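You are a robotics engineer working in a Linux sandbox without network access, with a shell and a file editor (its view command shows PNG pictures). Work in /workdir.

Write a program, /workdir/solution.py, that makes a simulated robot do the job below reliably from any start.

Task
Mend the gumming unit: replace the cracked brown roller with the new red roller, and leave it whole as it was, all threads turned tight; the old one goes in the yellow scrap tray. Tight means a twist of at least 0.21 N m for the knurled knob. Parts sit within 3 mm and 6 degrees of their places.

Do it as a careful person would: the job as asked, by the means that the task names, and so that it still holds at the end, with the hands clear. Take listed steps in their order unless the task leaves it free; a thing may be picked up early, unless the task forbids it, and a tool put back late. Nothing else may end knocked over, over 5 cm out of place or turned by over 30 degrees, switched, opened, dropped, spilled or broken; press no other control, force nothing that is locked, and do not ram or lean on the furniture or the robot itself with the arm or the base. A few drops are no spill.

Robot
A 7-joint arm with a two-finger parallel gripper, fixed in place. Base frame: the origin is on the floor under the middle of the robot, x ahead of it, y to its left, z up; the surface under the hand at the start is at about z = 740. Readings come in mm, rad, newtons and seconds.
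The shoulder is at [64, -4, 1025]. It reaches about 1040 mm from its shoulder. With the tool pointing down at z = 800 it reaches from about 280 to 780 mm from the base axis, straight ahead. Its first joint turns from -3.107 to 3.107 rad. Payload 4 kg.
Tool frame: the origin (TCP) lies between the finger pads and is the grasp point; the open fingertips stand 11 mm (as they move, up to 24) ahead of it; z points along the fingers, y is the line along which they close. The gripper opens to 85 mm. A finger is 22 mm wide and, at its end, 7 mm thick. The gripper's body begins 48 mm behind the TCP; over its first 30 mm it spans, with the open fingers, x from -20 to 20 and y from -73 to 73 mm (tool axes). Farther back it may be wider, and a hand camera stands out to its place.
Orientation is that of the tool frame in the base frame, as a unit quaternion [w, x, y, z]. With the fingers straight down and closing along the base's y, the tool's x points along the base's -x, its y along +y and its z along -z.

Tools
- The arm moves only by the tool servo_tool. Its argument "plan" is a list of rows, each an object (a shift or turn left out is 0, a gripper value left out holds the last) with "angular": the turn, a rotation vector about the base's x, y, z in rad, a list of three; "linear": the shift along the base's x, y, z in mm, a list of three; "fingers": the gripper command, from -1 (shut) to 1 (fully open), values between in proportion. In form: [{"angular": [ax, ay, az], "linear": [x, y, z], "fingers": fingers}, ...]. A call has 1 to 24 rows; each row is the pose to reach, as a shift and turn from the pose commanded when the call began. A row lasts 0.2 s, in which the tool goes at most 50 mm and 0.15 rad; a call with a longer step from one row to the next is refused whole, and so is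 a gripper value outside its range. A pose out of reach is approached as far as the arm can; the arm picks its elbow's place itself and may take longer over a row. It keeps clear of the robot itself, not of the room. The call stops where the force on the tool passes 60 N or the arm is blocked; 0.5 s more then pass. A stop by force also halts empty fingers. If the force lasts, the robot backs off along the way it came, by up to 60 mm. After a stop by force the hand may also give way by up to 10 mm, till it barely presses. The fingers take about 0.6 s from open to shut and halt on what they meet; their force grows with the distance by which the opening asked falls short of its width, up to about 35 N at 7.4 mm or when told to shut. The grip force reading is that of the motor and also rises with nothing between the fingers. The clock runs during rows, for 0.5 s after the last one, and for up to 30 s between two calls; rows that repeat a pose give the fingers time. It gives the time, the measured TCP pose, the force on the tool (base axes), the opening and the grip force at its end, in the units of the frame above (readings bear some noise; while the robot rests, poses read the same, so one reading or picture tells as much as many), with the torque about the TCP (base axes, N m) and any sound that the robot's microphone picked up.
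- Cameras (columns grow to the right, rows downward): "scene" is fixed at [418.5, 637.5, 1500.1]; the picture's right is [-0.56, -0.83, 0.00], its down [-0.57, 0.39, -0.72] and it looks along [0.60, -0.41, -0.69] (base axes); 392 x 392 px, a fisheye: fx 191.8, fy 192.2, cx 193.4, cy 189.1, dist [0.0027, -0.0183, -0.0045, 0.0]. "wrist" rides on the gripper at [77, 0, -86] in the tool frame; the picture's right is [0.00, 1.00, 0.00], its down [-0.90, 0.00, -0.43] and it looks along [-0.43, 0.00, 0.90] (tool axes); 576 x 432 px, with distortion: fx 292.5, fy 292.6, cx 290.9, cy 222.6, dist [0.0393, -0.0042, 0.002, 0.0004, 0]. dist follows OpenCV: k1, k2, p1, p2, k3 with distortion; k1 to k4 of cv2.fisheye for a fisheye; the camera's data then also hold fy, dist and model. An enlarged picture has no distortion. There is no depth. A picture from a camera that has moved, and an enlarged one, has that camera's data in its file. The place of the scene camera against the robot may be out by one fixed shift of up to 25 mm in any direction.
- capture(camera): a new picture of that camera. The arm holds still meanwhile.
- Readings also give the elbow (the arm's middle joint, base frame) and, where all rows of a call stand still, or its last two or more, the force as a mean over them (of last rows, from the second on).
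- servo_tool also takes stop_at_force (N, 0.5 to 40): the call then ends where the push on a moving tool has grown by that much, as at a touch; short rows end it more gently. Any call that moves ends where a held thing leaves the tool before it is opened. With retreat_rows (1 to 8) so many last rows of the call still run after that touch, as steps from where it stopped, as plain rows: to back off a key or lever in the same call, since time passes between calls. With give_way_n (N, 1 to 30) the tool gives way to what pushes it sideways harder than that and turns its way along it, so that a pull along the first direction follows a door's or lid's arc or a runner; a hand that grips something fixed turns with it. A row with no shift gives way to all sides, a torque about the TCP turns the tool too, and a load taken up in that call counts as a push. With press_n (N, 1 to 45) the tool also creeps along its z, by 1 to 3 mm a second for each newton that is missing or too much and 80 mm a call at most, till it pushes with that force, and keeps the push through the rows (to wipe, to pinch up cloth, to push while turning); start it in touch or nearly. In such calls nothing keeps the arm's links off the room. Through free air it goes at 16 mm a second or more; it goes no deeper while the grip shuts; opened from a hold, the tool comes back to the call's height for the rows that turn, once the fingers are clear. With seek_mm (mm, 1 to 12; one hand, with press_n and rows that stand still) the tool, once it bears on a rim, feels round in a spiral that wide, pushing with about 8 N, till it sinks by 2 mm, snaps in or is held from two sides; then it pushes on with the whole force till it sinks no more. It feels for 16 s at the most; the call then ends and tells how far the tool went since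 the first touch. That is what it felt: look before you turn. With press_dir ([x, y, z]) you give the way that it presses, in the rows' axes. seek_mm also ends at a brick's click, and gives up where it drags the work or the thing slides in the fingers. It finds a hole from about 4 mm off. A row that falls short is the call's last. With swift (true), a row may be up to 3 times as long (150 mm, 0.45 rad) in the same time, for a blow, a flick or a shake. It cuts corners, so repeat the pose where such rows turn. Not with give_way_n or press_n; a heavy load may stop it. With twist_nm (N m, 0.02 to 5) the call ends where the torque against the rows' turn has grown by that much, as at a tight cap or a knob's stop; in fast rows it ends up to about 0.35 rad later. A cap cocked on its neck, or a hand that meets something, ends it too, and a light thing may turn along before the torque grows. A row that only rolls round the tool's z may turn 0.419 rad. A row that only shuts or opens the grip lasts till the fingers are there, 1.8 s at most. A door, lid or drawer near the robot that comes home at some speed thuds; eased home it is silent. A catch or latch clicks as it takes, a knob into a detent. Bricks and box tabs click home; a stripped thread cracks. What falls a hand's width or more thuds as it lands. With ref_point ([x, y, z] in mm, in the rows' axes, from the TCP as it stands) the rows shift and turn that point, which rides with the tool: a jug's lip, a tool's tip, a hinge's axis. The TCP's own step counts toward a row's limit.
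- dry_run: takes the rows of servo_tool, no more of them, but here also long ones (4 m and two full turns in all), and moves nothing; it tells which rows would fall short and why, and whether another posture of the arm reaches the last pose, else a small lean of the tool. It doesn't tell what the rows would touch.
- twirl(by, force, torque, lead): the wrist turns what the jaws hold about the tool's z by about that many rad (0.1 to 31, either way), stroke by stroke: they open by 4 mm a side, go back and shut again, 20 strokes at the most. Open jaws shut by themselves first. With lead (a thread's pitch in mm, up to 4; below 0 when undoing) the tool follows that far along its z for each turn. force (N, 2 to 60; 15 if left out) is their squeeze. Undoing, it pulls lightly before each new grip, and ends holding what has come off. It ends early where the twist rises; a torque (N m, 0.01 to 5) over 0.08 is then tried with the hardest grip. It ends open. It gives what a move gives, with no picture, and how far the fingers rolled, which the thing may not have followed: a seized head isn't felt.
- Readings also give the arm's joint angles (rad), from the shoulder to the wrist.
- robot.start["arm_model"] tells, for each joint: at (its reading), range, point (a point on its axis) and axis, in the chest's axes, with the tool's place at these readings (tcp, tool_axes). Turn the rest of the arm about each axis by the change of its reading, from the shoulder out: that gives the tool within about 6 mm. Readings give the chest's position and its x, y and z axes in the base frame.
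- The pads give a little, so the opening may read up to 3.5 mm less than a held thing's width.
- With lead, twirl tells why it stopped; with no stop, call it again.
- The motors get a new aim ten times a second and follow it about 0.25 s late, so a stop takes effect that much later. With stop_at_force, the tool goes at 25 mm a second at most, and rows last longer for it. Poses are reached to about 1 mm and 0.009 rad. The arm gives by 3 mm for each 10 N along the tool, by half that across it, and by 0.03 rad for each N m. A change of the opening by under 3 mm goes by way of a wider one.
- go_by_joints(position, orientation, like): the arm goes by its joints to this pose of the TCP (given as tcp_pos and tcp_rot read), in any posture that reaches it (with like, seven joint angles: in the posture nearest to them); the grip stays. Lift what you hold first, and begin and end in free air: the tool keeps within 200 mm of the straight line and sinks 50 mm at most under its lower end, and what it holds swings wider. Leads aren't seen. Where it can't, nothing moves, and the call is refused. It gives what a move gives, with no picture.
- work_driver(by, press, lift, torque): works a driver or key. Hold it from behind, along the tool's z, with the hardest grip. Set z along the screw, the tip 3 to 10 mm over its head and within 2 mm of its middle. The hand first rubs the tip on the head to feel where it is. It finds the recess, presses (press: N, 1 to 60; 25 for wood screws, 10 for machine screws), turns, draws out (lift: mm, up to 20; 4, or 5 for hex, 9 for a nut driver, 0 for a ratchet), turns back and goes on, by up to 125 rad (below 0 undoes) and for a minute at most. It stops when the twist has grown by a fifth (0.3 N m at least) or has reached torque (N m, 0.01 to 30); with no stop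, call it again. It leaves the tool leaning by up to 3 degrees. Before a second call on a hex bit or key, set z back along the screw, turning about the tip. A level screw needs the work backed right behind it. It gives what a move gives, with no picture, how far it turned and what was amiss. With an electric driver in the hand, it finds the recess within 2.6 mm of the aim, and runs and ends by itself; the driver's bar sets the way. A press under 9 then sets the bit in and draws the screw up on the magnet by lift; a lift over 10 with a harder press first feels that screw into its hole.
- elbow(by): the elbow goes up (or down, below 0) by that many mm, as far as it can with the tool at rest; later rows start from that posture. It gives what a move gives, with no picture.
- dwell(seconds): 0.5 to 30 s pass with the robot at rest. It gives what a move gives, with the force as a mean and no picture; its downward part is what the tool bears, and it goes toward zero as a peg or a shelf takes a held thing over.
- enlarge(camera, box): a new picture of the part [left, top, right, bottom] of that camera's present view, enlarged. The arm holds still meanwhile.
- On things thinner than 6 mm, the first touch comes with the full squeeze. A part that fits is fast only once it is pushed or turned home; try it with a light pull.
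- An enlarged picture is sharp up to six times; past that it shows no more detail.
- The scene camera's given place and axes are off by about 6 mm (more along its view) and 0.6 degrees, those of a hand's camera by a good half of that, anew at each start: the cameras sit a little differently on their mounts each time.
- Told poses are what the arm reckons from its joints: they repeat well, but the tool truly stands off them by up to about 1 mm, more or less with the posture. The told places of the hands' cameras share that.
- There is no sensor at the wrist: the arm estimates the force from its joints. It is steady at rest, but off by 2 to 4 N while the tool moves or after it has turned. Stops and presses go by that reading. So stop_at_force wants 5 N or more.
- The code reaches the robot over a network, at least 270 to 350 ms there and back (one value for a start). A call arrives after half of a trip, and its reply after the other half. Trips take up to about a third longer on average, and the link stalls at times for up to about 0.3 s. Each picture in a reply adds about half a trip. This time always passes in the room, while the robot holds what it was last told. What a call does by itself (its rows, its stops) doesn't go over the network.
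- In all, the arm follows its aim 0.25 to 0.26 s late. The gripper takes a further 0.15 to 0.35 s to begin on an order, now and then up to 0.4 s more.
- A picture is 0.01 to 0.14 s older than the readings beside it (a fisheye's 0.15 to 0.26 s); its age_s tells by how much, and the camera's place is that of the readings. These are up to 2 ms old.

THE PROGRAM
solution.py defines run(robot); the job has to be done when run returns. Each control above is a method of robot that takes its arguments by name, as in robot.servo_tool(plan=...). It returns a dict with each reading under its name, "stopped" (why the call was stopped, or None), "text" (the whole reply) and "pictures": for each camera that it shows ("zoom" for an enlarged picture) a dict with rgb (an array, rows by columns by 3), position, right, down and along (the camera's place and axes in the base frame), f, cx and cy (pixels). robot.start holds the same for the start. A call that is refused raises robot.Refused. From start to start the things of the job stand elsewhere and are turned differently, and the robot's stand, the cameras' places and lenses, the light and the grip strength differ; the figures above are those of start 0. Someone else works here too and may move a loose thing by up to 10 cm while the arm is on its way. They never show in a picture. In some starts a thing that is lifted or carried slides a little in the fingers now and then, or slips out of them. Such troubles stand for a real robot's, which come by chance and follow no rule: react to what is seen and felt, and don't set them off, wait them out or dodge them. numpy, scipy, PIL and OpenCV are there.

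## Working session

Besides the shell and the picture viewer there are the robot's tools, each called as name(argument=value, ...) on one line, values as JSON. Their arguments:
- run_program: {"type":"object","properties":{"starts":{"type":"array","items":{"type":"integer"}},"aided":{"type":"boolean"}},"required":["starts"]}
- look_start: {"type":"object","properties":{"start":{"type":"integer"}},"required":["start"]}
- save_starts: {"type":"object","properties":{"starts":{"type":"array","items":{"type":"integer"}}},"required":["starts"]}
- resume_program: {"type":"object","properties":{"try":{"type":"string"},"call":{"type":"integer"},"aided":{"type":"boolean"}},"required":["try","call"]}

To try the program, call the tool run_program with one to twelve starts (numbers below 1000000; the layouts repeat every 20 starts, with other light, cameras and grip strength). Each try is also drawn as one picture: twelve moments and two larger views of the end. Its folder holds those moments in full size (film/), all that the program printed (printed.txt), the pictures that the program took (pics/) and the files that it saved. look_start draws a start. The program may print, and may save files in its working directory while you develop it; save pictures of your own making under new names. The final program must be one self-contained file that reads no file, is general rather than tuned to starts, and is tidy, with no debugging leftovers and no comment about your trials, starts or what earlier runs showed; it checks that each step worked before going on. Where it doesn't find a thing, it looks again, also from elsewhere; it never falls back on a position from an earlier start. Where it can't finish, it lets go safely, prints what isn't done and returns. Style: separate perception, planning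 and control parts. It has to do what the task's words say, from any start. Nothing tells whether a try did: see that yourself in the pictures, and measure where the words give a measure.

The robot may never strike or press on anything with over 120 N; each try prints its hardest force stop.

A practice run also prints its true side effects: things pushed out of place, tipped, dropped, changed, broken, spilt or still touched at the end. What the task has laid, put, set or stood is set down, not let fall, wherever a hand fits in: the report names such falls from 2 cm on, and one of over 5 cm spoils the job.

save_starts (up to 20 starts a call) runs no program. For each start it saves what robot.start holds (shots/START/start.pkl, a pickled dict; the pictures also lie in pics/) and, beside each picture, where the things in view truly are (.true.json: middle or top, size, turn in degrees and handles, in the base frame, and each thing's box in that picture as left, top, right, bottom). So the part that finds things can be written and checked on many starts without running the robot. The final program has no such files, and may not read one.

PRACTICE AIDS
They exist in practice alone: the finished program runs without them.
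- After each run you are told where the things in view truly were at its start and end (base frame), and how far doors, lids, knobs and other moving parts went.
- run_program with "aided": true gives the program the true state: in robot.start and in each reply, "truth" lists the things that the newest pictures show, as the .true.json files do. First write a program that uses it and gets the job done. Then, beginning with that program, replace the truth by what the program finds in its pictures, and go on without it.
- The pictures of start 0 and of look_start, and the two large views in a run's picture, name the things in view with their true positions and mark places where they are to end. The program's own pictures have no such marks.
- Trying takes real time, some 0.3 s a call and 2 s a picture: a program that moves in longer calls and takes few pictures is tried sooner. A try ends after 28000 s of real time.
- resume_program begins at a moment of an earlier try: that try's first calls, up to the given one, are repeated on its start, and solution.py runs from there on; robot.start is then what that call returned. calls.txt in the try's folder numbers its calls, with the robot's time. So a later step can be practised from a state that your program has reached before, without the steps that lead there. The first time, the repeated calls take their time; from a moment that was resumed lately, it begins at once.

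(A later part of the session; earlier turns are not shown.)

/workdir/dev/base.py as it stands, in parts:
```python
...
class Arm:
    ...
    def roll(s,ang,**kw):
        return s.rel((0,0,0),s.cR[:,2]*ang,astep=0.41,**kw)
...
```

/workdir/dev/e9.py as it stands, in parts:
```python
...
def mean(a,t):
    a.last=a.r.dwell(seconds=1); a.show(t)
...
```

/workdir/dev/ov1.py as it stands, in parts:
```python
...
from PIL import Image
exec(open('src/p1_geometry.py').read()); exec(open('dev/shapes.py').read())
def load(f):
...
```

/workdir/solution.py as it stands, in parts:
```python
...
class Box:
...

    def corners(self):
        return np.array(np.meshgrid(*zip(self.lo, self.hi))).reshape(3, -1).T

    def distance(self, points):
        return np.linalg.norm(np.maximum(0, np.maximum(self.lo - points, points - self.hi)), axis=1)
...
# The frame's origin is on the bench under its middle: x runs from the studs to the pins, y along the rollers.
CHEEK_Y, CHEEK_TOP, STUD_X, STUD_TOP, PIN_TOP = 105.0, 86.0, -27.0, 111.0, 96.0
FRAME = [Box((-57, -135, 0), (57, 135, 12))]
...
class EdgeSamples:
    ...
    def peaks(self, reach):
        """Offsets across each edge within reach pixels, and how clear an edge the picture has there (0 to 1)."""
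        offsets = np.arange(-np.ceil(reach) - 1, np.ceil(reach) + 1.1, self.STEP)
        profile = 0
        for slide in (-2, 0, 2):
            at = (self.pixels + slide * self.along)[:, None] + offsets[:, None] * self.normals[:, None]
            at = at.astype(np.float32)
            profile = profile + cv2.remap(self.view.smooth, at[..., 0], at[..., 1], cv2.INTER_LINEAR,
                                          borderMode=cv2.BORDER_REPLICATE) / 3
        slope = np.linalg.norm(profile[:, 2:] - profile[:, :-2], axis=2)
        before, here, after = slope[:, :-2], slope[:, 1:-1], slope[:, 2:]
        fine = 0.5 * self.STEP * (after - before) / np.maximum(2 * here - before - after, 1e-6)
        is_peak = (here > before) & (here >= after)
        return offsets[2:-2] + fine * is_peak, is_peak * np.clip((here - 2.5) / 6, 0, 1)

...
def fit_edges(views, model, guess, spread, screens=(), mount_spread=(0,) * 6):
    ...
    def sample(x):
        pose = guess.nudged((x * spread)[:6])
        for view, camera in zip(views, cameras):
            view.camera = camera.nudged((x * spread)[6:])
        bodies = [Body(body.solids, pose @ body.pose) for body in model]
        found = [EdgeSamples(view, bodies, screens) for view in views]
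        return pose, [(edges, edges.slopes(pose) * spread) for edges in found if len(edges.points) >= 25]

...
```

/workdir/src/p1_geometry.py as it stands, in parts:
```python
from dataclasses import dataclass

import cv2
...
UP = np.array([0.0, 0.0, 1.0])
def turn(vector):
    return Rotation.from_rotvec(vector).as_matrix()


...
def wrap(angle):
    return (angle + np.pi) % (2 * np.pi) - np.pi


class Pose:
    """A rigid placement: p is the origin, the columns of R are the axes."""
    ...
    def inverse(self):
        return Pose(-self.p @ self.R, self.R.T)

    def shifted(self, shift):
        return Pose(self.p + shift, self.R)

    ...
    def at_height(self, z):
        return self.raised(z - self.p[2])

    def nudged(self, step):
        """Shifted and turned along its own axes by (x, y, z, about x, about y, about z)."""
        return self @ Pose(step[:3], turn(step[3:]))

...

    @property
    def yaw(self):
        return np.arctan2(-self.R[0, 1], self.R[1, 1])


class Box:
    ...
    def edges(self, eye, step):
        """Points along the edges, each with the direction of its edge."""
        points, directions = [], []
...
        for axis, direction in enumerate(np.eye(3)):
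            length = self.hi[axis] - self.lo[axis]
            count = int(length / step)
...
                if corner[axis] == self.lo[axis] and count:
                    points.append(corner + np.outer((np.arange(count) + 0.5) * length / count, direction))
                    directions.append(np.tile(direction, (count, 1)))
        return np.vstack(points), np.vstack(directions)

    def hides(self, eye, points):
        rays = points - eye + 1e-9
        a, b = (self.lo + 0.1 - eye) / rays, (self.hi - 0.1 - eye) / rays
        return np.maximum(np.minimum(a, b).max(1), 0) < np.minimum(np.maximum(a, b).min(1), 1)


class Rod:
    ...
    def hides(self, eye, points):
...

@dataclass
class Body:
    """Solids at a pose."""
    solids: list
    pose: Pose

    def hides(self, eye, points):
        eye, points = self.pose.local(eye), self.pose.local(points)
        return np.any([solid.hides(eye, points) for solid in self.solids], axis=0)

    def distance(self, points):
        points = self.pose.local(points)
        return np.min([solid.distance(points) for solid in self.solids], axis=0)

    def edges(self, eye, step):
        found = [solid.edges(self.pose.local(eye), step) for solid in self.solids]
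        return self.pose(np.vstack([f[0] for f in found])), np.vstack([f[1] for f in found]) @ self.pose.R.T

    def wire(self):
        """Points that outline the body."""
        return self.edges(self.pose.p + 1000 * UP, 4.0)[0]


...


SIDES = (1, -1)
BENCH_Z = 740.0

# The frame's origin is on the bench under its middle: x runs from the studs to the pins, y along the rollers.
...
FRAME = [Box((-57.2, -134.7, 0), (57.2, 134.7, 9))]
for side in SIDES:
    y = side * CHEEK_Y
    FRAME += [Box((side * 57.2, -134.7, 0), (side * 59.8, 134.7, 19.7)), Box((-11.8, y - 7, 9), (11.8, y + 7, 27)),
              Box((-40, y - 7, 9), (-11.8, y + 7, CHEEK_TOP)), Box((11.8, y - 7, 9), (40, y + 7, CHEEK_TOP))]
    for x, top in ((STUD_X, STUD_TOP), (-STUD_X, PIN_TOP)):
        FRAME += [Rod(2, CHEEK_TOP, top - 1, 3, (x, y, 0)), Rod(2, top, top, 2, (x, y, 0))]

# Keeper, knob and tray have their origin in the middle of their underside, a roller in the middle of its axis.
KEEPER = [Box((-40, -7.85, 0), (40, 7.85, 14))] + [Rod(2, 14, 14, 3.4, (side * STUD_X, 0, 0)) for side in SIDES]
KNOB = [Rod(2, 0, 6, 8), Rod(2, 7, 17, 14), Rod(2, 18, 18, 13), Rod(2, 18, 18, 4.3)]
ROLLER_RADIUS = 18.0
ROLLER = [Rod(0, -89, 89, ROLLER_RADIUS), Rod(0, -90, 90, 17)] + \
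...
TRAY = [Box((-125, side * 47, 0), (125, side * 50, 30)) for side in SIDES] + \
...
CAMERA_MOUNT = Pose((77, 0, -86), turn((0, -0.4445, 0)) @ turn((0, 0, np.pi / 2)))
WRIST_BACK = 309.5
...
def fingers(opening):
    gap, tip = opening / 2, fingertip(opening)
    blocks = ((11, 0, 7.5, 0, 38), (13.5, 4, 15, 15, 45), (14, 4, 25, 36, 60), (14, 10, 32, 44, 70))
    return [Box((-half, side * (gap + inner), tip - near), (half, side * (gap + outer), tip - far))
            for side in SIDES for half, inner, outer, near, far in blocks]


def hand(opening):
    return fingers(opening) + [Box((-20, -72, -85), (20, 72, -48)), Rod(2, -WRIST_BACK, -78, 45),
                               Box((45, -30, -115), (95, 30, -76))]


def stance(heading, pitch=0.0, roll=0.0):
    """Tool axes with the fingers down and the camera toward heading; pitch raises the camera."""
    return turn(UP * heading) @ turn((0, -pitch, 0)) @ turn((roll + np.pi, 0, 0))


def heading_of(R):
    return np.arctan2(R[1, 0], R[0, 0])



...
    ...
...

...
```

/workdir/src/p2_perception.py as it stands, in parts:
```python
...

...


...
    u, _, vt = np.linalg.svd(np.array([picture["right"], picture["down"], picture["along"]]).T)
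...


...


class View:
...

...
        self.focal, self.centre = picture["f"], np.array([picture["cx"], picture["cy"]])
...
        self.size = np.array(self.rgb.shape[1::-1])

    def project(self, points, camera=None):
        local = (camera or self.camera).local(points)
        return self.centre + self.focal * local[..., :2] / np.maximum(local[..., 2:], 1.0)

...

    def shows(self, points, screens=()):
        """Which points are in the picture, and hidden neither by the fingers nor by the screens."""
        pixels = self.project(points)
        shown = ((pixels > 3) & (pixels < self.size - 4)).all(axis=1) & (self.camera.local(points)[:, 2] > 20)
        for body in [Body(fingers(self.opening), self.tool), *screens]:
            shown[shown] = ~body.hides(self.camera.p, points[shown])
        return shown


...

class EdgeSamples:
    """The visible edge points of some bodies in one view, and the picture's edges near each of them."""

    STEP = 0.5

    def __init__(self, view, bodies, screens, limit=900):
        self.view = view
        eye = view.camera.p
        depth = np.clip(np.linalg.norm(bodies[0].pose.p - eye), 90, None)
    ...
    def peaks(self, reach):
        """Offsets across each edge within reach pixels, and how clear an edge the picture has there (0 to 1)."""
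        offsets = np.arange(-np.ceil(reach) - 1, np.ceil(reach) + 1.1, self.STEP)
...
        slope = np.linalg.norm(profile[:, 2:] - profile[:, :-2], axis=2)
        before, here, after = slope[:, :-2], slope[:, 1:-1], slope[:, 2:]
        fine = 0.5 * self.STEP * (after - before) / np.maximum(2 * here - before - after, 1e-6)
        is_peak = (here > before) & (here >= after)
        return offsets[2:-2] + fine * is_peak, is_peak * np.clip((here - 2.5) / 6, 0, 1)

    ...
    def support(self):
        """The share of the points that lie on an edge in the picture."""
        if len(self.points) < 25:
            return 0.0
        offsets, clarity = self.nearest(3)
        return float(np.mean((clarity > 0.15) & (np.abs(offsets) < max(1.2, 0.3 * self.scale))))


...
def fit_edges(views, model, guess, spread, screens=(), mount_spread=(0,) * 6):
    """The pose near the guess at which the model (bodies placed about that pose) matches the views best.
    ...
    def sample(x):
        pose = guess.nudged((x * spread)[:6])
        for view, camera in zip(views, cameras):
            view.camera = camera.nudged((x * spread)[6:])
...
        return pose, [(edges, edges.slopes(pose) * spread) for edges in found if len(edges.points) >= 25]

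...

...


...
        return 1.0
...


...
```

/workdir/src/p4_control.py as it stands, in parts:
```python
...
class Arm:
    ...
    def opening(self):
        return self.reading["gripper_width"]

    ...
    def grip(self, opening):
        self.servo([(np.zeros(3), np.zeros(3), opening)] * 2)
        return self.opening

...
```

```bash
cd /workdir; python3 - <<'E'
s=open('src/p1_geometry.py').read()
s=s.replace("from dataclasses import dataclass\n","from dataclasses import dataclass\n")
s=s.replace('''    @property
    def yaw(self):''','''    def turned(self, yaw):
        return Pose(self.p, turn(UP * yaw) @ self.R)

    @property
    def yaw(self):''')
s=s.replace('''    def corners(self):
        return np.array(np.meshgrid(*zip(self.lo, self.hi))).reshape(3, -1).T

''','')
s=s.replace('''        points, directions = [], []
        for axis, direction in enumerate(np.eye(3)):
            length = self.hi[axis] - self.lo[axis]
            count = int(length / step)
            for corner in self.corners():
''','''        points, directions = [], []
        corners = np.array(np.meshgrid(*zip(self.lo, self.hi))).reshape(3, -1).T
        for axis, direction in enumerate(np.eye(3)):
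            length = self.hi[axis] - self.lo[axis]
            count = int(length / step)
            for corner in corners:
''')
s=s.replace('''SIDES = (1, -1)
''','''def placed(bodies, pose):
    return [Body(body.solids, pose @ body.pose) for body in bodies]


SIDES = (1, -1)
''')
s+='''

@dataclass
class Kind:
    """What things of one shape have in common."""
    solids: list
    rest: float = 0.0               # height of the origin over the surface that it lies on
    turns: tuple = (0, np.pi)       # turns about the vertical after which it looks the same
    patch: tuple = ()               # limits of length and width of its patch of colour, seen from above
    width: float = 0.0              # between the pads
    opening: float = 0.0            # of the fingers as they pass it
    grasps: tuple = ()              # tool poses in its own axes, the best first
    entry: float = 0.0              # height of its origin in the frame at which it can first touch on the way in
    play: tuple = ()                # how far it may shift and tip in the fingers, in its own axes


def roller_grasp(along, heading, pitch):
    R = stance(heading, pitch)
    return Pose(turn(UP * heading) @ (along, 0, 0) - 11.5 * R[:, 2], R)


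KNOB_TURNS = tuple(np.arange(8) * np.pi / 4)
FRAME_KIND = Kind(FRAME)
TRAY_KIND = Kind(TRAY, patch=((230, 330), (80, 140)))
KNOB_KIND = Kind(KNOB, turns=KNOB_TURNS, width=28, opening=42, entry=STUD_TOP, play=(4, 1, 3, 0, 0.06, 0),
                 grasps=tuple(Pose((0, 0, 27.5), stance(heading)) for heading in KNOB_TURNS))
KEEPER_KIND = Kind(KEEPER, width=16, opening=30, entry=STUD_TOP, play=(4, 1, 3, 0, 0.06, 0.01),
                   grasps=tuple(Pose((0, 0, 32), stance(heading)) for heading in (0, np.pi)))
ROLLER_KIND = Kind(ROLLER, rest=ROLLER_RADIUS, patch=((140, 215), (22, 55)), width=36, opening=54,
                   entry=CHEEK_TOP + 14, play=(6, 1, 4, 0, 0.06, 0.01),
                   grasps=tuple(roller_grasp(8, heading, pitch) for pitch in (0.3, 0.45) for heading in (0, np.pi)))
END_GRASPS = tuple(roller_grasp(along, heading, 0.3) for along in (-40, 40, -60, 60, -78, 78) for heading in (0, np.pi))


@dataclass(eq=False)
class Thing:
    name: str
    kind: Kind
    colour: str = None
    seat: Pose = None               # its place in the frame
    fitted: bool = False            # whether it sits there
    pose: Pose = None               # where it was last known to be, while it is not fitted
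    spot: Pose = None               # the place on the bench that is kept free for it


class Scene:
    """What is known of the things of the job."""

    def __init__(self):
        lower, upper = (Pose.level((0, 0, z), np.pi / 2) for z in (38, 74))
        self.frame, self.tray = Thing("frame", FRAME_KIND), Thing("scrap tray", TRAY_KIND, "yellow")
        self.old = Thing("brown roller", ROLLER_KIND, "brown", lower, fitted=True)
        self.new = Thing("red roller", ROLLER_KIND, "red", lower)
        self.upper = Thing("blue roller", ROLLER_KIND, "blue", upper, fitted=True)
        sides = tuple(zip(("left", "right"), SIDES))
        self.keepers = [Thing(f"{name} keeper", KEEPER_KIND, None, Pose((0, side * CHEEK_Y, CHEEK_TOP)), fitted=True)
                        for name, side in sides]
        self.knobs = [Thing(f"{name} knob", KNOB_KIND, None, Pose((STUD_X, side * CHEEK_Y, KEEPER_TOP)), fitted=True)
                      for name, side in sides]
        self.parts = [self.old, self.new, self.upper, *self.keepers, *self.knobs]
        self.bench = BENCH_Z
        self.held, self.grip = None, None

    def pose_of(self, thing):
        return self.frame.pose @ thing.seat if thing.fitted else thing.pose

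    def model(self, thing):
        """The thing's bodies in its own axes; the frame comes with what is fitted to it."""
        fitted = [part for part in self.parts if part.fitted and thing is self.frame]
        return [Body(thing.kind.solids, Pose())] + [Body(part.kind.solids, part.seat) for part in fitted]

    def others(self, thing):
        """The bodies that stand apart from the thing and are not in the hand."""
        return [Body(other.kind.solids, self.pose_of(other)) for other in (self.frame, self.tray, *self.parts)
                if other not in (thing, self.held) and not (other.fitted and thing is self.frame)
                and self.pose_of(other) is not None]

    def screens(self, thing, view):
        """The bodies that can hide the thing."""
        load = [Body(self.held.kind.solids, view.tool @ self.grip)] if self.held not in (None, thing) else []
        return self.others(thing) + load
'''
s=s.replace("CHEEK_Y, CHEEK_TOP, STUD_X, STUD_TOP, PIN_TOP = 105.0, 86.0, -27.0, 111.0, 96.0","CHEEK_Y, CHEEK_TOP, KEEPER_TOP, STUD_X, STUD_TOP, PIN_TOP = 105.0, 86.0, 100.0, -27.0, 111.0, 96.0")
open('src/p1_geometry.py','w').write(s)

s=open('src/p2_perception.py').read()
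a=s.index('class View:'); b=s.index('class EdgeSamples:')
s=s[:a]+'''# Limits of hue (degrees) and the least saturation.
COLOURS = {"red": (-14, 14, 0.24), "brown": (12, 40, 0.35), "yellow": (36, 66, 0.5), "blue": (178, 236, 0.28)}
GOOD_SUPPORT = 0.5


def camera_pose(picture):
    u, _, vt = np.linalg.svd(np.array([picture["right"], picture["down"], picture["along"]]).T)
    return Pose(picture["position"], u @ vt)


def has_colour(rgb, colour):
    hue, saturation, value = np.moveaxis(cv2.cvtColor(rgb / 255, cv2.COLOR_RGB2HSV), 2, 0)
    first, last, least = COLOURS[colour]
    return ((hue - first) % 360 < last - first) & (saturation > least) & (value > 0.12)


class View:
    """An undistorted wrist picture, with the poses of camera and tool and the fingers' opening."""

    def __init__(self, picture, camera, tool, opening):
        self.camera, self.tool, self.opening = camera, tool, opening
        self.focal, self.centre = picture["f"], np.array([picture["cx"], picture["cy"]])
        self.rgb = cv2.GaussianBlur(np.asarray(picture["rgb"], np.float32), (0, 0), 1.0)
        self.size = np.array(self.rgb.shape[1::-1])

    def project(self, points, camera=None):
        local = (camera or self.camera).local(points)
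        return self.centre + self.focal * local[..., :2] / np.maximum(local[..., 2:], 1.0)

    def sample(self, pixels):
        x, y = np.moveaxis(pixels.astype(np.float32), -1, 0)
        return cv2.remap(self.rgb, x, y, cv2.INTER_LINEAR, borderMode=cv2.BORDER_REPLICATE)

    def shows(self, points, screens=()):
        """Which points are in the picture, and hidden neither by the fingers nor by the screens."""
        pixels = self.project(points)
        shown = ((pixels > 3) & (pixels < self.size - 4)).all(axis=1) & (self.camera.local(points)[:, 2] > 20)
        for body in [Body(fingers(self.opening), self.tool), *screens]:
            shown[shown] = ~body.hides(self.camera.p, points[shown])
        return shown


class TopView:
    """A picture laid flat on a level plane, so that sizes can be read from it."""

    CELL, HALF = 2.0, 520.0

    def __init__(self, view, z, screens=()):
        axis = view.camera.R[:, 2]
        self.origin = (view.camera.p + axis * (z - view.camera.p[2]) / axis[2])[:2] - self.HALF
        self.z = z
        steps = np.arange(0, 2 * self.HALF, self.CELL)
        grid = np.dstack([*np.meshgrid(self.origin[0] + steps, self.origin[1] + steps), np.full((len(steps),) * 2, z)])
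        self.rgb = view.sample(view.project(grid))
        coarse = grid[1::2, 1::2]
        shown = view.shows(coarse.reshape(-1, 3), screens).reshape(coarse.shape[:2])
        self.shown = ndimage.binary_erosion(np.kron(shown, np.ones((2, 2), bool)), iterations=2)

    def patches(self, colour, length, width):
        """Level poses (x along the long side) of the patches of a colour whose size is within the limits."""
        mask = has_colour(self.rgb, colour) & self.shown
        mask = ndimage.binary_opening(ndimage.binary_closing(mask, iterations=2), iterations=2)
        contours, _ = cv2.findContours(mask.astype(np.uint8), cv2.RETR_EXTERNAL, cv2.CHAIN_APPROX_NONE)
        found = []
        for contour in contours:
            middle, sides, angle = cv2.minAreaRect(contour)
            long, short = (max(sides) + 1) * self.CELL, (min(sides) + 1) * self.CELL
            if length[0] <= long <= length[1] and width[0] <= short <= width[1]:
                yaw = np.radians(angle + (90 if sides[1] > sides[0] else 0))
                found.append(Pose.level([*(self.origin + np.array(middle) * self.CELL), self.z], yaw))
        return found

    def bare_bench(self):
        r, g, b = np.moveaxis(self.rgb, 2, 0)
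        green = self.shown & (g > 1.04 * r) & (g > b)
        bench = np.median(self.rgb[green if green.sum() > 500 else self.shown], axis=0)
        relative = (self.rgb + 1) / (bench + 1)
        level = relative.mean(axis=2)
        bare = (np.abs(np.log(relative / level[..., None])).max(axis=2) < 0.065) & (level > 0.5) & (level < 1.7)
        glare = (g > 245) & (g > r - 3) & (bench[1] > 200)
        return ndimage.binary_closing(bare | glare) & self.shown

    def room_map(self):
        """A function that tells for points how far the bench round them is seen to be bare."""
        room = ndimage.distance_transform_edt(self.bare_bench()) * self.CELL

        def room_at(points):
            index = np.clip(np.round((points[..., :2] - self.origin) / self.CELL).astype(int), 0, len(room) - 1)
            return room[index[..., 1], index[..., 0]]
        return room_at


'''+s[b:]
s=s.replace('''        profile = 0
        for slide in (-2, 0, 2):
            at = (self.pixels + slide * self.along)[:, None] + offsets[:, None] * self.normals[:, None]
            at = at.astype(np.float32)
            profile = profile + cv2.remap(self.view.smooth, at[..., 0], at[..., 1], cv2.INTER_LINEAR,
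                                          borderMode=cv2.BORDER_REPLICATE) / 3
''','''        across = self.pixels[:, None] + offsets[:, None] * self.normals[:, None]
        profile = np.mean([self.view.sample(across + slide * self.along[:, None]) for slide in (-2, 0, 2)], axis=0)
''')
s=s.replace('''        bodies = [Body(body.solids, pose @ body.pose) for body in model]
        found = [EdgeSamples(view, bodies, screens) for view in views]
''','''        found = [EdgeSamples(view, placed(model, pose), screens) for view in views]
''')
s+='''

def scan_edges(view, model, guess, reach, swing, step=3.5):
    """The level poses, within reach and swing of the guess, at which most of the model's edges meet an edge."""
    angles = np.arange(8) * np.pi / 8
    dx, dy = (cv2.Sobel(view.rgb, cv2.CV_32F, *order) / 8 for order in ((1, 0), (0, 1)))
    slopes = np.array([np.linalg.norm(dx * np.cos(angle) + dy * np.sin(angle), axis=2) for angle in angles])
    cell = int(step * view.focal / np.linalg.norm(guess.p - view.camera.p)) | 1
    clarity = ndimage.maximum_filter(np.clip((slopes - np.roll(slopes, 4, axis=0) - 2) / 8, 0, 1), (1, cell, cell))
    clarity = clarity - 0.7 * ndimage.uniform_filter(clarity, (1, 6 * cell, 6 * cell))
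    steps = np.arange(-reach, reach, step)
    shifts = np.dstack([*np.meshgrid(steps, steps), np.zeros((len(steps),) * 2)])
    extent = np.linalg.norm(model[0].wire()[:, :2], axis=1).max()
    yaws = np.linspace(-swing, swing, 1 + int(2 * swing * extent / step))
    scores = np.zeros((len(yaws), len(steps), len(steps)))
    for score, yaw in zip(scores, yaws):
        edges = EdgeSamples(view, placed(model, guess.turned(yaw)), (), limit=140)
        if len(edges.points) >= 25:
            bins = np.round(np.arctan2(edges.normals[:, 1], edges.normals[:, 0]) * 8 / np.pi).astype(int) % 8
            pixels = np.round(view.project(edges.points + shifts[:, :, None])).astype(int)
            inside = ((pixels >= 0) & (pixels < view.size)).all(axis=-1)
            score[:] = (clarity[bins, pixels[..., 1] * inside, pixels[..., 0] * inside] * inside).mean(axis=-1)
    best = scores.max(axis=0)
    tops = np.argwhere((best == ndimage.maximum_filter(best, 5)) & (best > 0.1))
    tops = sorted(map(tuple, tops), key=lambda top: -best[top])[:6]
    return [guess.turned(yaws[scores[:, row, column].argmax()]).shifted(shifts[row, column]) for row, column in tops]


def colour_share(view, thing, pose, screens):
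    """How much of the thing's visible middle line has its colour."""
    if thing.colour is None or thing.kind is not ROLLER_KIND:
        return 1.0
    points = pose(np.outer(np.linspace(-80, 80, 33), (1, 0, 0)))
    points = points + ROLLER_RADIUS * (view.camera.p - points) / np.linalg.norm(view.camera.p - points, axis=1)[:, None]
    points = points[view.shows(points, screens)]
    return has_colour(view.sample(view.project(points)[None]), thing.colour).mean() if len(points) else 0.0


def measure(view, scene, thing, guess, spread):
    """The fit of a thing near the guess, or None where the picture does not bear it out."""
    screens = scene.screens(thing, view)
    fit = fit_edges([view], scene.model(thing), guess, spread, screens)
    return fit if fit.support >= GOOD_SUPPORT and colour_share(view, thing, fit.pose, screens) > 0.4 else None


def knob_support(view, scene, frame):
    knobs = [Body(KNOB, frame @ knob.seat) for knob in scene.knobs]
    return EdgeSamples(view, knobs, placed(scene.model(scene.frame), frame)).support()


def recognise(view, scene, thing):
    """The thing's pose in a wide view, or None."""
    kind, last = thing.kind, thing.pose
    z = scene.bench + kind.rest
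    if thing is scene.frame and last is None:
        seat = scene.upper.seat
        patches = TopView(view, scene.bench + seat.p[2]).patches(scene.upper.colour, *ROLLER_KIND.patch)
        guesses = [patch.turned(yaw) @ seat.inverse() for patch in patches for yaw in (0, np.pi)]
        fits = [measure(view, scene, thing, guess, (14, 14, 5, 0, 0, 0.06)) for guess in guesses]
        return max((fit.pose for fit in fits if fit), key=lambda pose: knob_support(view, scene, pose), default=None)
    if thing.colour:
        guesses = [patch.at_height(z + 4) for patch in TopView(view, scene.bench + 22).patches(thing.colour, *kind.patch)]
        spread = (20, 12, 7, 0, 0, 0.06) if kind is ROLLER_KIND else (14, 14, 3, 0, 0, 0.05)
    else:
        swing = {id(FRAME_KIND): 0.4, id(KEEPER_KIND): np.pi / 2, id(KNOB_KIND): 0}[id(kind)]
        guesses = scan_edges(view, scene.model(thing), Pose.level(last.p, last.yaw).at_height(z), 130, swing)
        twins = [scene.pose_of(part) for part in scene.parts if part.kind is kind and part is not thing]
        guesses = [guess for guess in guesses if all(np.linalg.norm(guess.p - twin.p) > 12 for twin in twins)]
        spread = (4, 4, 2, 0, 0, 0.06 * (swing > 0))
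    fits = [fit for fit in (measure(view, scene, thing, guess, spread) for guess in guesses) if fit]
    if not fits:
        return None
    pose = max(fits, key=lambda fit: fit.support).pose
    return pose.turned(np.pi) if last and abs(wrap(pose.yaw - last.yaw)) > np.pi / 2 + 0.1 else pose
'''
open('src/p2_perception.py','w').write(s)
E
cat > src/p3_planning.py <<'E'


# ======================================================================================
# Planning: reach, viewpoints, grasps and free places on the bench
# ======================================================================================

SHOULDER = np.array([60.0, 0.0, 1025.0])
REACH = (275.0, 708.0)          # of the wrist from the shoulder
CRUISE = 165.0                  # TCP over the bench: whatever it holds passes over the unit


def azimuth_of(point):
    return np.arctan2(point[1] - SHOULDER[1], point[0] - SHOULDER[0])


def wrist_of(tool):
    return tool((0, 0, -WRIST_BACK))


def outward(pose):
    """Of the two directions along the pose's x, the one that points away from the robot."""
    azimuth = azimuth_of(pose.p)
    return azimuth + wrap(2 * (pose.yaw - azimuth)) / 2


def strain(tool):
    """How awkward a tool pose is for the arm, there and at cruising height above it; infinite out of reach."""
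    spans = [np.linalg.norm(wrist_of(pose) - SHOULDER) for pose in (tool, tool.at_height(BENCH_Z + CRUISE))]
    twist = abs(wrap(heading_of(tool.R) - azimuth_of(wrist_of(tool))))
    margin = min(min(spans) - REACH[0], REACH[1] - max(spans))
    return np.inf if margin < 0 or twist > 2.6 else (twist / 2) ** 2 + 2 * max(0, 1 - margin / 40)


def viewpoint(target, distance, heading, pitch, above_axis=0.25):
    """The tool pose that shows the target from a distance, above the picture's middle and so clear of the fingers."""
    R = stance(heading, pitch)
    sight = CAMERA_MOUNT((0, -distance * np.sin(above_axis), distance * np.cos(above_axis)))
    tool = Pose(np.asarray(target) - R @ sight, R)
    arm = wrist_of(tool) - SHOULDER
    out = np.hypot(*arm[:2])
    allowed = np.clip(out, REACH[0], np.sqrt((REACH[1] - 15) ** 2 - arm[2] ** 2))
    return tool.shifted(np.r_[arm[:2] * (allowed / out - 1), 0])


def sweep_view(azimuth):
    return Pose(SHOULDER + (470 * np.cos(azimuth), 470 * np.sin(azimuth), 135), stance(azimuth, 0.4))


def lookouts(centre, azimuth):
    """Wide views: of the bench round the centre, if there is one, and then of all the bench within reach."""
    if centre is not None:
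        around = Pose.level((*centre[:2], BENCH_Z), azimuth_of(centre))
        for shift, distance in (((0, 0), 400), ((-70, 0), 520), ((0, 200), 450), ((0, -200), 450)):
            yield viewpoint(around((*shift, 0)), distance, around.yaw, 0.3, 0.15)
    for angle in sorted(np.arange(-2, 3) * 0.65, key=lambda angle: abs(angle - azimuth / 2)):
        yield sweep_view(angle)


def calibration_views(frame):
    """Tool poses that show the unit from three sides and each of its ends from near by, with the span to be shown."""
    ahead = outward(frame)
    views = [((0, 0, 80), 300, -1.57, 0.0), ((0, -CHEEK_Y, 90), 180, 0, 0.3), ((0, 0, 80), 280, 0, 0.0),
             ((0, CHEEK_Y, 90), 180, 0, 0.0), ((0, 0, 80), 300, 1.57, 0.3)]
    return [(viewpoint(frame(target), distance, ahead + heading, pitch), frame(target), 200 if distance > 200 else 65)
            for target, distance, heading, pitch in views]


def hand_clears(tool, opening, obstacles, margin):
    body = Body(hand(opening), tool)
    wire = body.wire()
    near = [obstacle for obstacle in obstacles if np.linalg.norm(obstacle.pose.p - tool.p) < 300]
    return all(min(obstacle.distance(wire).min(), body.distance(obstacle.wire()).min()) >= margin for obstacle in near)


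def choose_grasp(scene, part, target, grasps=None):
    """The grasp that suits both where the part is and the target, or None. It keeps the part's way round if it can."""
    kind, source = part.kind, scene.pose_of(part)
    options = []
    for rank, grasp in enumerate(grasps or kind.grasps):
        arrival = min(strain(target.turned(yaw) @ grasp) + (yaw != 0) for yaw in kind.turns) if target else 0
        options.append((strain(source @ grasp) + arrival + 0.3 * (rank // 2) * (kind is ROLLER_KIND), rank, grasp))
    for cost, _, grasp in sorted(options):
        if cost < np.inf and (part.fitted or hand_clears(source @ grasp, kind.opening, scene.others(part), 2.0)):
            return grasp
    return None


def choose_turn(kind, target, grip):
    """The turn about the vertical with which a held part is best set at the target."""
    return min(kind.turns, key=lambda yaw: strain(target.turned(yaw) @ grip.inverse()) + (yaw != 0))


def choose_spot(scene, part, room_at):
    """A place on the bare bench near the unit where the part can be set down and picked up again, or None."""
    kind = part.kind
    ahead = Pose.level(scene.frame.pose.p, outward(scene.frame.pose))
    side = ahead.local(scene.frame.pose(part.seat.p))[1]
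    wish = part.spot.p if part.spot else ahead((-150, 1.4 * side, 0))
    taken = scene.others(part) + [Body(other.kind.solids, other.spot) for other in scene.parts
                                  if other.spot and other is not part]
    grid = ahead([(u, v, kind.rest) for u in range(-240, 30, 10) for v in range(-420, 421, 10)])
    options = []
    for rank, yaw in enumerate((np.pi / 2, 0) if kind is ROLLER_KIND else (0,)):
        pose = Pose.level((0, 0, 0), ahead.yaw + yaw if rank else scene.pose_of(part).yaw)
        outline = Body(kind.solids, pose).wire()[::3]
        for point in grid[room_at(grid[:, None] + outline).min(axis=1) > 28]:
            options.append((np.linalg.norm(point - wish) + 40 * rank, pose.shifted(point)))
    for _, pose in sorted(options, key=lambda option: option[0]):
        tool = min((pose @ grasp for grasp in kind.grasps), key=strain)
        outline = Body(kind.solids, pose).wire()[::3]
        if strain(tool) < 1.5 and all(body.distance(outline).min() > 32 for body in taken) \
                and hand_clears(tool, kind.opening, taken, 15.0):
            return pose
    return None
E
cat > dev/lib.py <<'E'
import pickle,json,glob,time,sys,os
import numpy as np,cv2
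from PIL import Image
for f in sorted(glob.glob('/workdir/src/p[1-3]*.py')): exec(compile(open(f).read(),f,'exec'))
np.set_printoptions(precision=2,suppress=True,linewidth=170)
def mkview(pic,cam,tool,op):
    v=View(pic,cam,tool,op); v.raw=np.asarray(pic['rgb']); v.told=cam; return v
def load(s):
    fs=glob.glob(f'/workdir/runs/01[67]_start{s}/views.pkl')
    if not fs: return None
    return {t[0]:mkview(t[1],camera_pose(t[1]),Pose(t[2],t[3]),t[4]) for t in pickle.load(open(fs[0],'rb'))}
def truth(s):
    T={}
    for c in ('scene','wrist'):
        for t in json.load(open(f'/workdir/shots/{s}/pics/000_{c}.true.json'))['things']: T[t['name']]=t
    return T
def unit_truth(s):
    b=truth(s)['blue roller']; return Pose.level([b['centre'][0],b['centre'][1],740],np.radians(b['yaw']+90))
def assembled():
    s=Scene(); return s.model(s.frame)
def overlay(view,bodies,screens=(),k=2,col=(255,0,255),im=None,raw=False):
    if im is None: im=cv2.resize(view.raw,None,fx=k,fy=k,interpolation=cv2.INTER_CUBIC)
    if raw: px=view.project(np.vstack([b.edges(view.camera.p,1.5)[0] for b in bodies]))
    else: px=EdgeSamples(view,bodies,screens,limit=5000).pixels
    for p in px:
        q=(p+0.5)*k-0.5
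        if abs(q).max()<5000: cv2.circle(im,(int(round(q[0]*4)),int(round(q[1]*4))),3,col,-1,cv2.LINE_AA,2)
    return im
def save(ims,name,w=2):
    ims=list(ims); H=max(i.shape[0] for i in ims); W=max(i.shape[1] for i in ims)
    ims=[np.pad(i,((0,H-i.shape[0]),(0,W-i.shape[1]),(0,0))) for i in ims]
    while len(ims)%w: ims.append(np.zeros_like(ims[0]))
    Image.fromarray(np.vstack([np.hstack(ims[i:i+w]) for i in range(0,len(ims),w)])).save(name)
E
cat > dev/t9.py <<'E'
from lib import *
ims=[]
for s in range(20):
    V=load(s)
    if not V: continue
    T=truth(s); U=unit_truth(s); sc=Scene(); t=time.time()
    p0=recognise(V['survey0'],sc,sc.frame); v=V['survey1']
    sc.frame.pose=recognise(v,sc,sc.frame); t1=time.time()-t
    e=lambda p,q:'none' if p is None else '%s %.3f'%((q.inverse()@p).p.round(0),wrap((q.inverse()@p).yaw))
    P=lambda t,o=0,z=None:Pose.level(t.get('centre',t.get('top')),np.radians(t['yaw']+o))
    sc.new.pose=recognise(v,sc,sc.new); sc.tray.pose=recognise(v,sc,sc.tray)
    good=sc.frame.pose; sc.frame.pose=good.nudged([70,-65,0,0,0,0.2]); t=time.time(); again=recognise(v,sc,sc.frame); t2=time.time()-t; sc.frame.pose=good
    t=time.time(); top=TopView(v,740); room=top.room_map()
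    im=v.raw.copy(); 
    for p in (sc.upper,*sc.keepers,*sc.knobs):
        p.spot=choose_spot(sc,p,room)
        if p.spot: overlay(v,[Body(p.kind.solids,p.spot)],k=1,im=im,raw=True)
        else: print('no spot',p.name)
    print(s,e(p0,U),'|',e(good,U),'|',e(again,U),'| red',e(sc.new.pose,P(T['red roller'])),'| tray',e(sc.tray.pose,P(T['scrap'],90)),'t %.1f %.1f %.1f'%(t1,t2,time.time()-t))
    g=U(np.array([(u,w,0) for u in range(-330,300,6) for w in range(-500,500,6)])); px=v.project(g[room(g)==0]).round().astype(int); px=px[((px>=0)&(px<v.size)).all(1)]; im[px[:,1],px[:,0]]=(255,255,0)
    ims.append(cv2.resize(im,None,fx=.75,fy=.75,interpolation=cv2.INTER_AREA))
save(ims,'/workdir/pics/m.png',4)
E
cd dev; python3 t9.py
```

```text
0 none | [4. 3. 8.] 0.005 | [4. 3. 6.] 0.005 | red [-2.  4.  4.] -3.128 | tray [2. 7. 5.] -3.135 t 0.9 5.6 0.6
1 none | [ 1.  7. -1.] 0.003 | [ 1.  7. -1.] 0.003 | red [ 4.  6. -4.] 0.011 | tray [-1.  8. -4.] -3.123 t 0.7 5.1 0.5
2 [-1.  2.  0.] 0.002 | [-1.  3.  2.] 0.000 | [-1.  3.  1.] 0.000 | red [-3. -1. -0.] -3.141 | tray [-3.  2. -1.] -0.014 t 1.5 5.2 0.5
3 [ 2.  1. -1.] 0.001 | [2. 0. 0.] 0.002 | [2. 0. 0.] 0.001 | red [-2.  2. -3.] 3.141 | tray [ 1. -2. -0.] -3.120 t 1.8 5.2 0.5
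4 [ 1. -2.  8.] 0.000 | [ 2. -2.  8.] 0.000 | [ 2. -2.  7.] 0.001 | red [ 9. -6. -1.] -3.138 | tray [ 6.  5. -5.] -3.131 t 1.5 5.2 0.6
5 [ 1. -0.  3.] 0.001 | [ 1. -0.  2.] 0.001 | [ 1. -0.  2.] 0.001 | red [0. 1. 3.] 3.139 | tray [ 1. -2. -2.] -3.140 t 1.6 5.6 0.5
6 [-1.  1.  4.] -0.004 | [-0.  1.  4.] -0.002 | [-0.  1.  3.] -0.002 | red [-1.  1.  3.] -0.012 | tray [ 1. -3.  3.] 3.139 t 1.7 5.8 0.5
7 [-2.  0.  4.] 0.005 | [-2.  1.  4.] 0.005 | [-2.  1.  4.] 0.005 | red [-1. -1.  2.] -3.128 | tray [-5.  3. -0.] -3.125 t 1.7 5.3 0.5
8 [ 3. -0.  2.] -0.004 | [ 4. -1.  2.] -0.004 | [ 4. -1.  2.] -0.004 | red [-1. -3.  3.] -0.003 | tray [ 5.  1. -2.] -3.140 t 1.7 5.5 0.5
9 [ 7.  4. -2.] -0.001 | [ 4.  7. -3.] 0.001 | [ 4.  7. -3.] 0.001 | red [ 8. -3. -7.] -0.005 | tray [ 2.  3. -1.] -3.137 t 1.5 5.5 0.5
10 none | [ -1.   5. -10.] -0.000 | [-1.  4. -6.] 0.000 | red [ 2. 14.  9.] -3.120 | tray [-3.  3. -8.] -0.008 t 0.9 5.6 0.5
11 [ 1. -2. -0.] 0.002 | [ 2. -0.  1.] 0.001 | [ 2. -0.  1.] 0.001 | red [ 4. -1. -1.] -3.139 | tray [ 2.  2. -3.] -3.137 t 1.7 5.9 0.5
12 [0. 2. 1.] 0.004 | [-0.  3.  3.] 0.003 | [-0.  3.  2.] 0.003 | red [-1.  2.  0.] 3.141 | tray [-2.  5.  1.] 0.004 t 2.1 5.7 0.5
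14 [-2. -0.  3.] -0.000 | [-2.  1.  2.] 0.003 | [-2.  1.  2.] 0.003 | red [-2. -0.  1.] -0.007 | tray [-4.  3. -3.] -3.140 t 1.6 5.7 0.5
15 [-2.  0. -0.] -0.002 | [-3. -1. -1.] -0.002 | [-3. -1. -1.] -0.002 | red [ 0. -3. -1.] -3.138 | tray [-4. -5. -2.] 3.138 t 1.8 6.3 0.6
16 [ 1. -3.  1.] 0.001 | [ 4. -1.  1.] 0.004 | [ 4. -1.  1.] 0.004 | red [-3. -3.  2.] -0.003 | tray [ 2. -2. -1.] -3.139 t 1.9 6.1 0.6
17 [1. 4. 5.] -0.002 | [1. 5. 5.] -0.003 | [1. 5. 4.] -0.003 | red [-4.  3.  2.] -3.138 | tray [2. 7. 2.] 3.140 t 1.9 6.4 0.5
18 none | [3. 2. 1.] -0.002 | [3. 2. 1.] -0.002 | red [-2. -0.  0.] 3.136 | tray [ 2.  0. -2.] 3.140 t 1.0 6.6 0.8
19 [-3. -6.  5.] 0.005 | [-4. -5.  3.] 0.004 | [-4. -5.  3.] 0.004 | red [4. 2. 8.] -3.136 | tray [-6. -6. -2.] -3.138 t 1.8 5.8 0.5
```

View /workdir/pics/m.png

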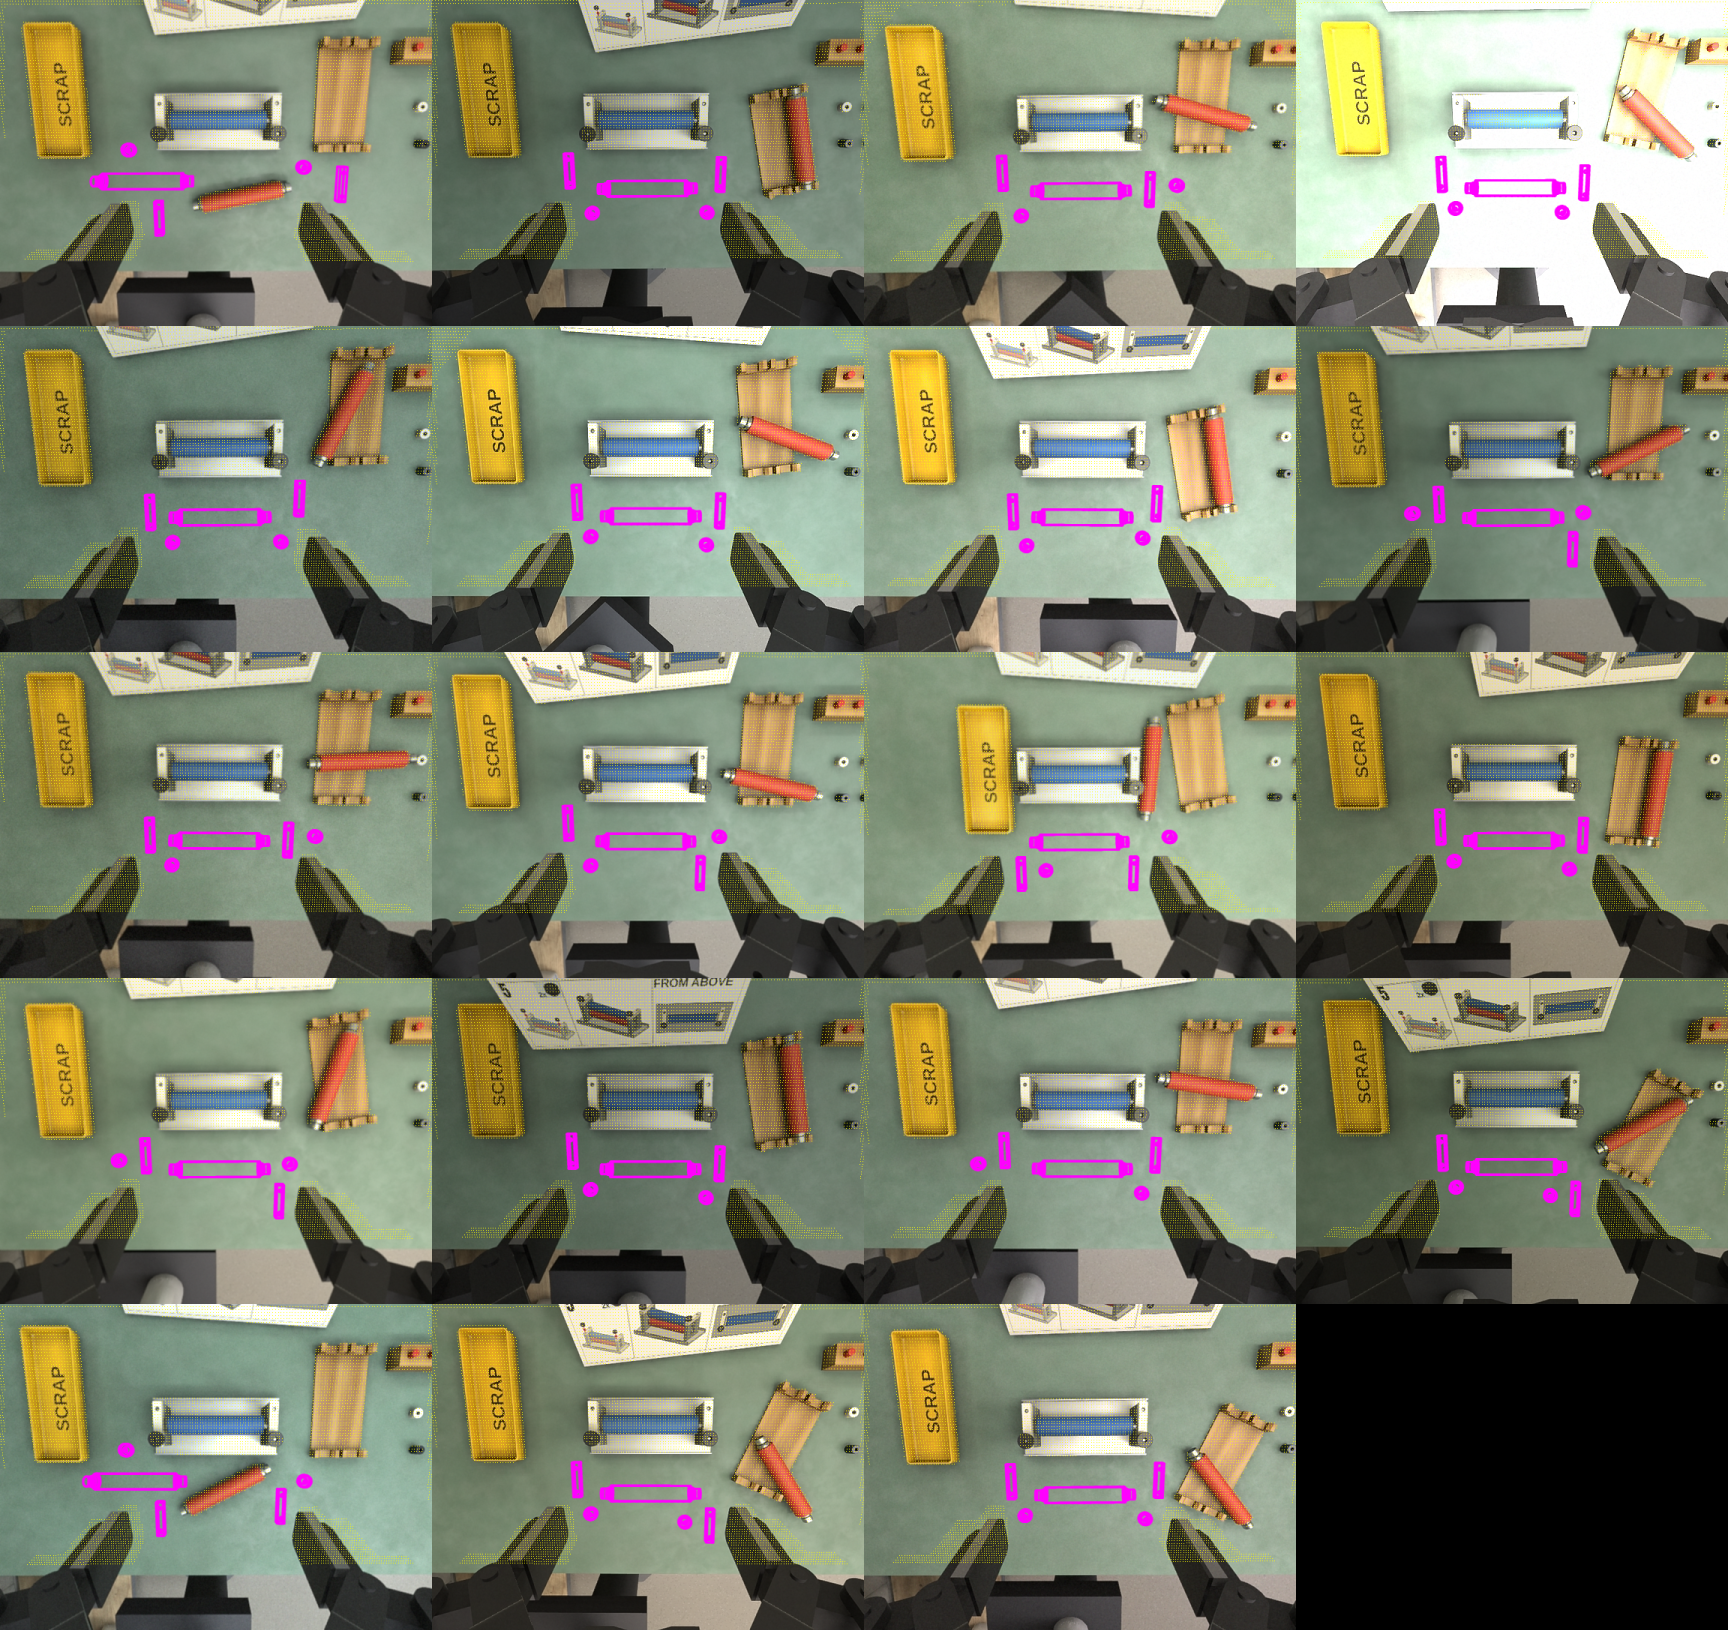

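```bash
cd /workdir; wc -l src/*
```

```text
  302 src/p1_geometry.py
  298 src/p2_perception.py
  114 src/p3_planning.py
  123 src/p4_control.py
  837 total
```

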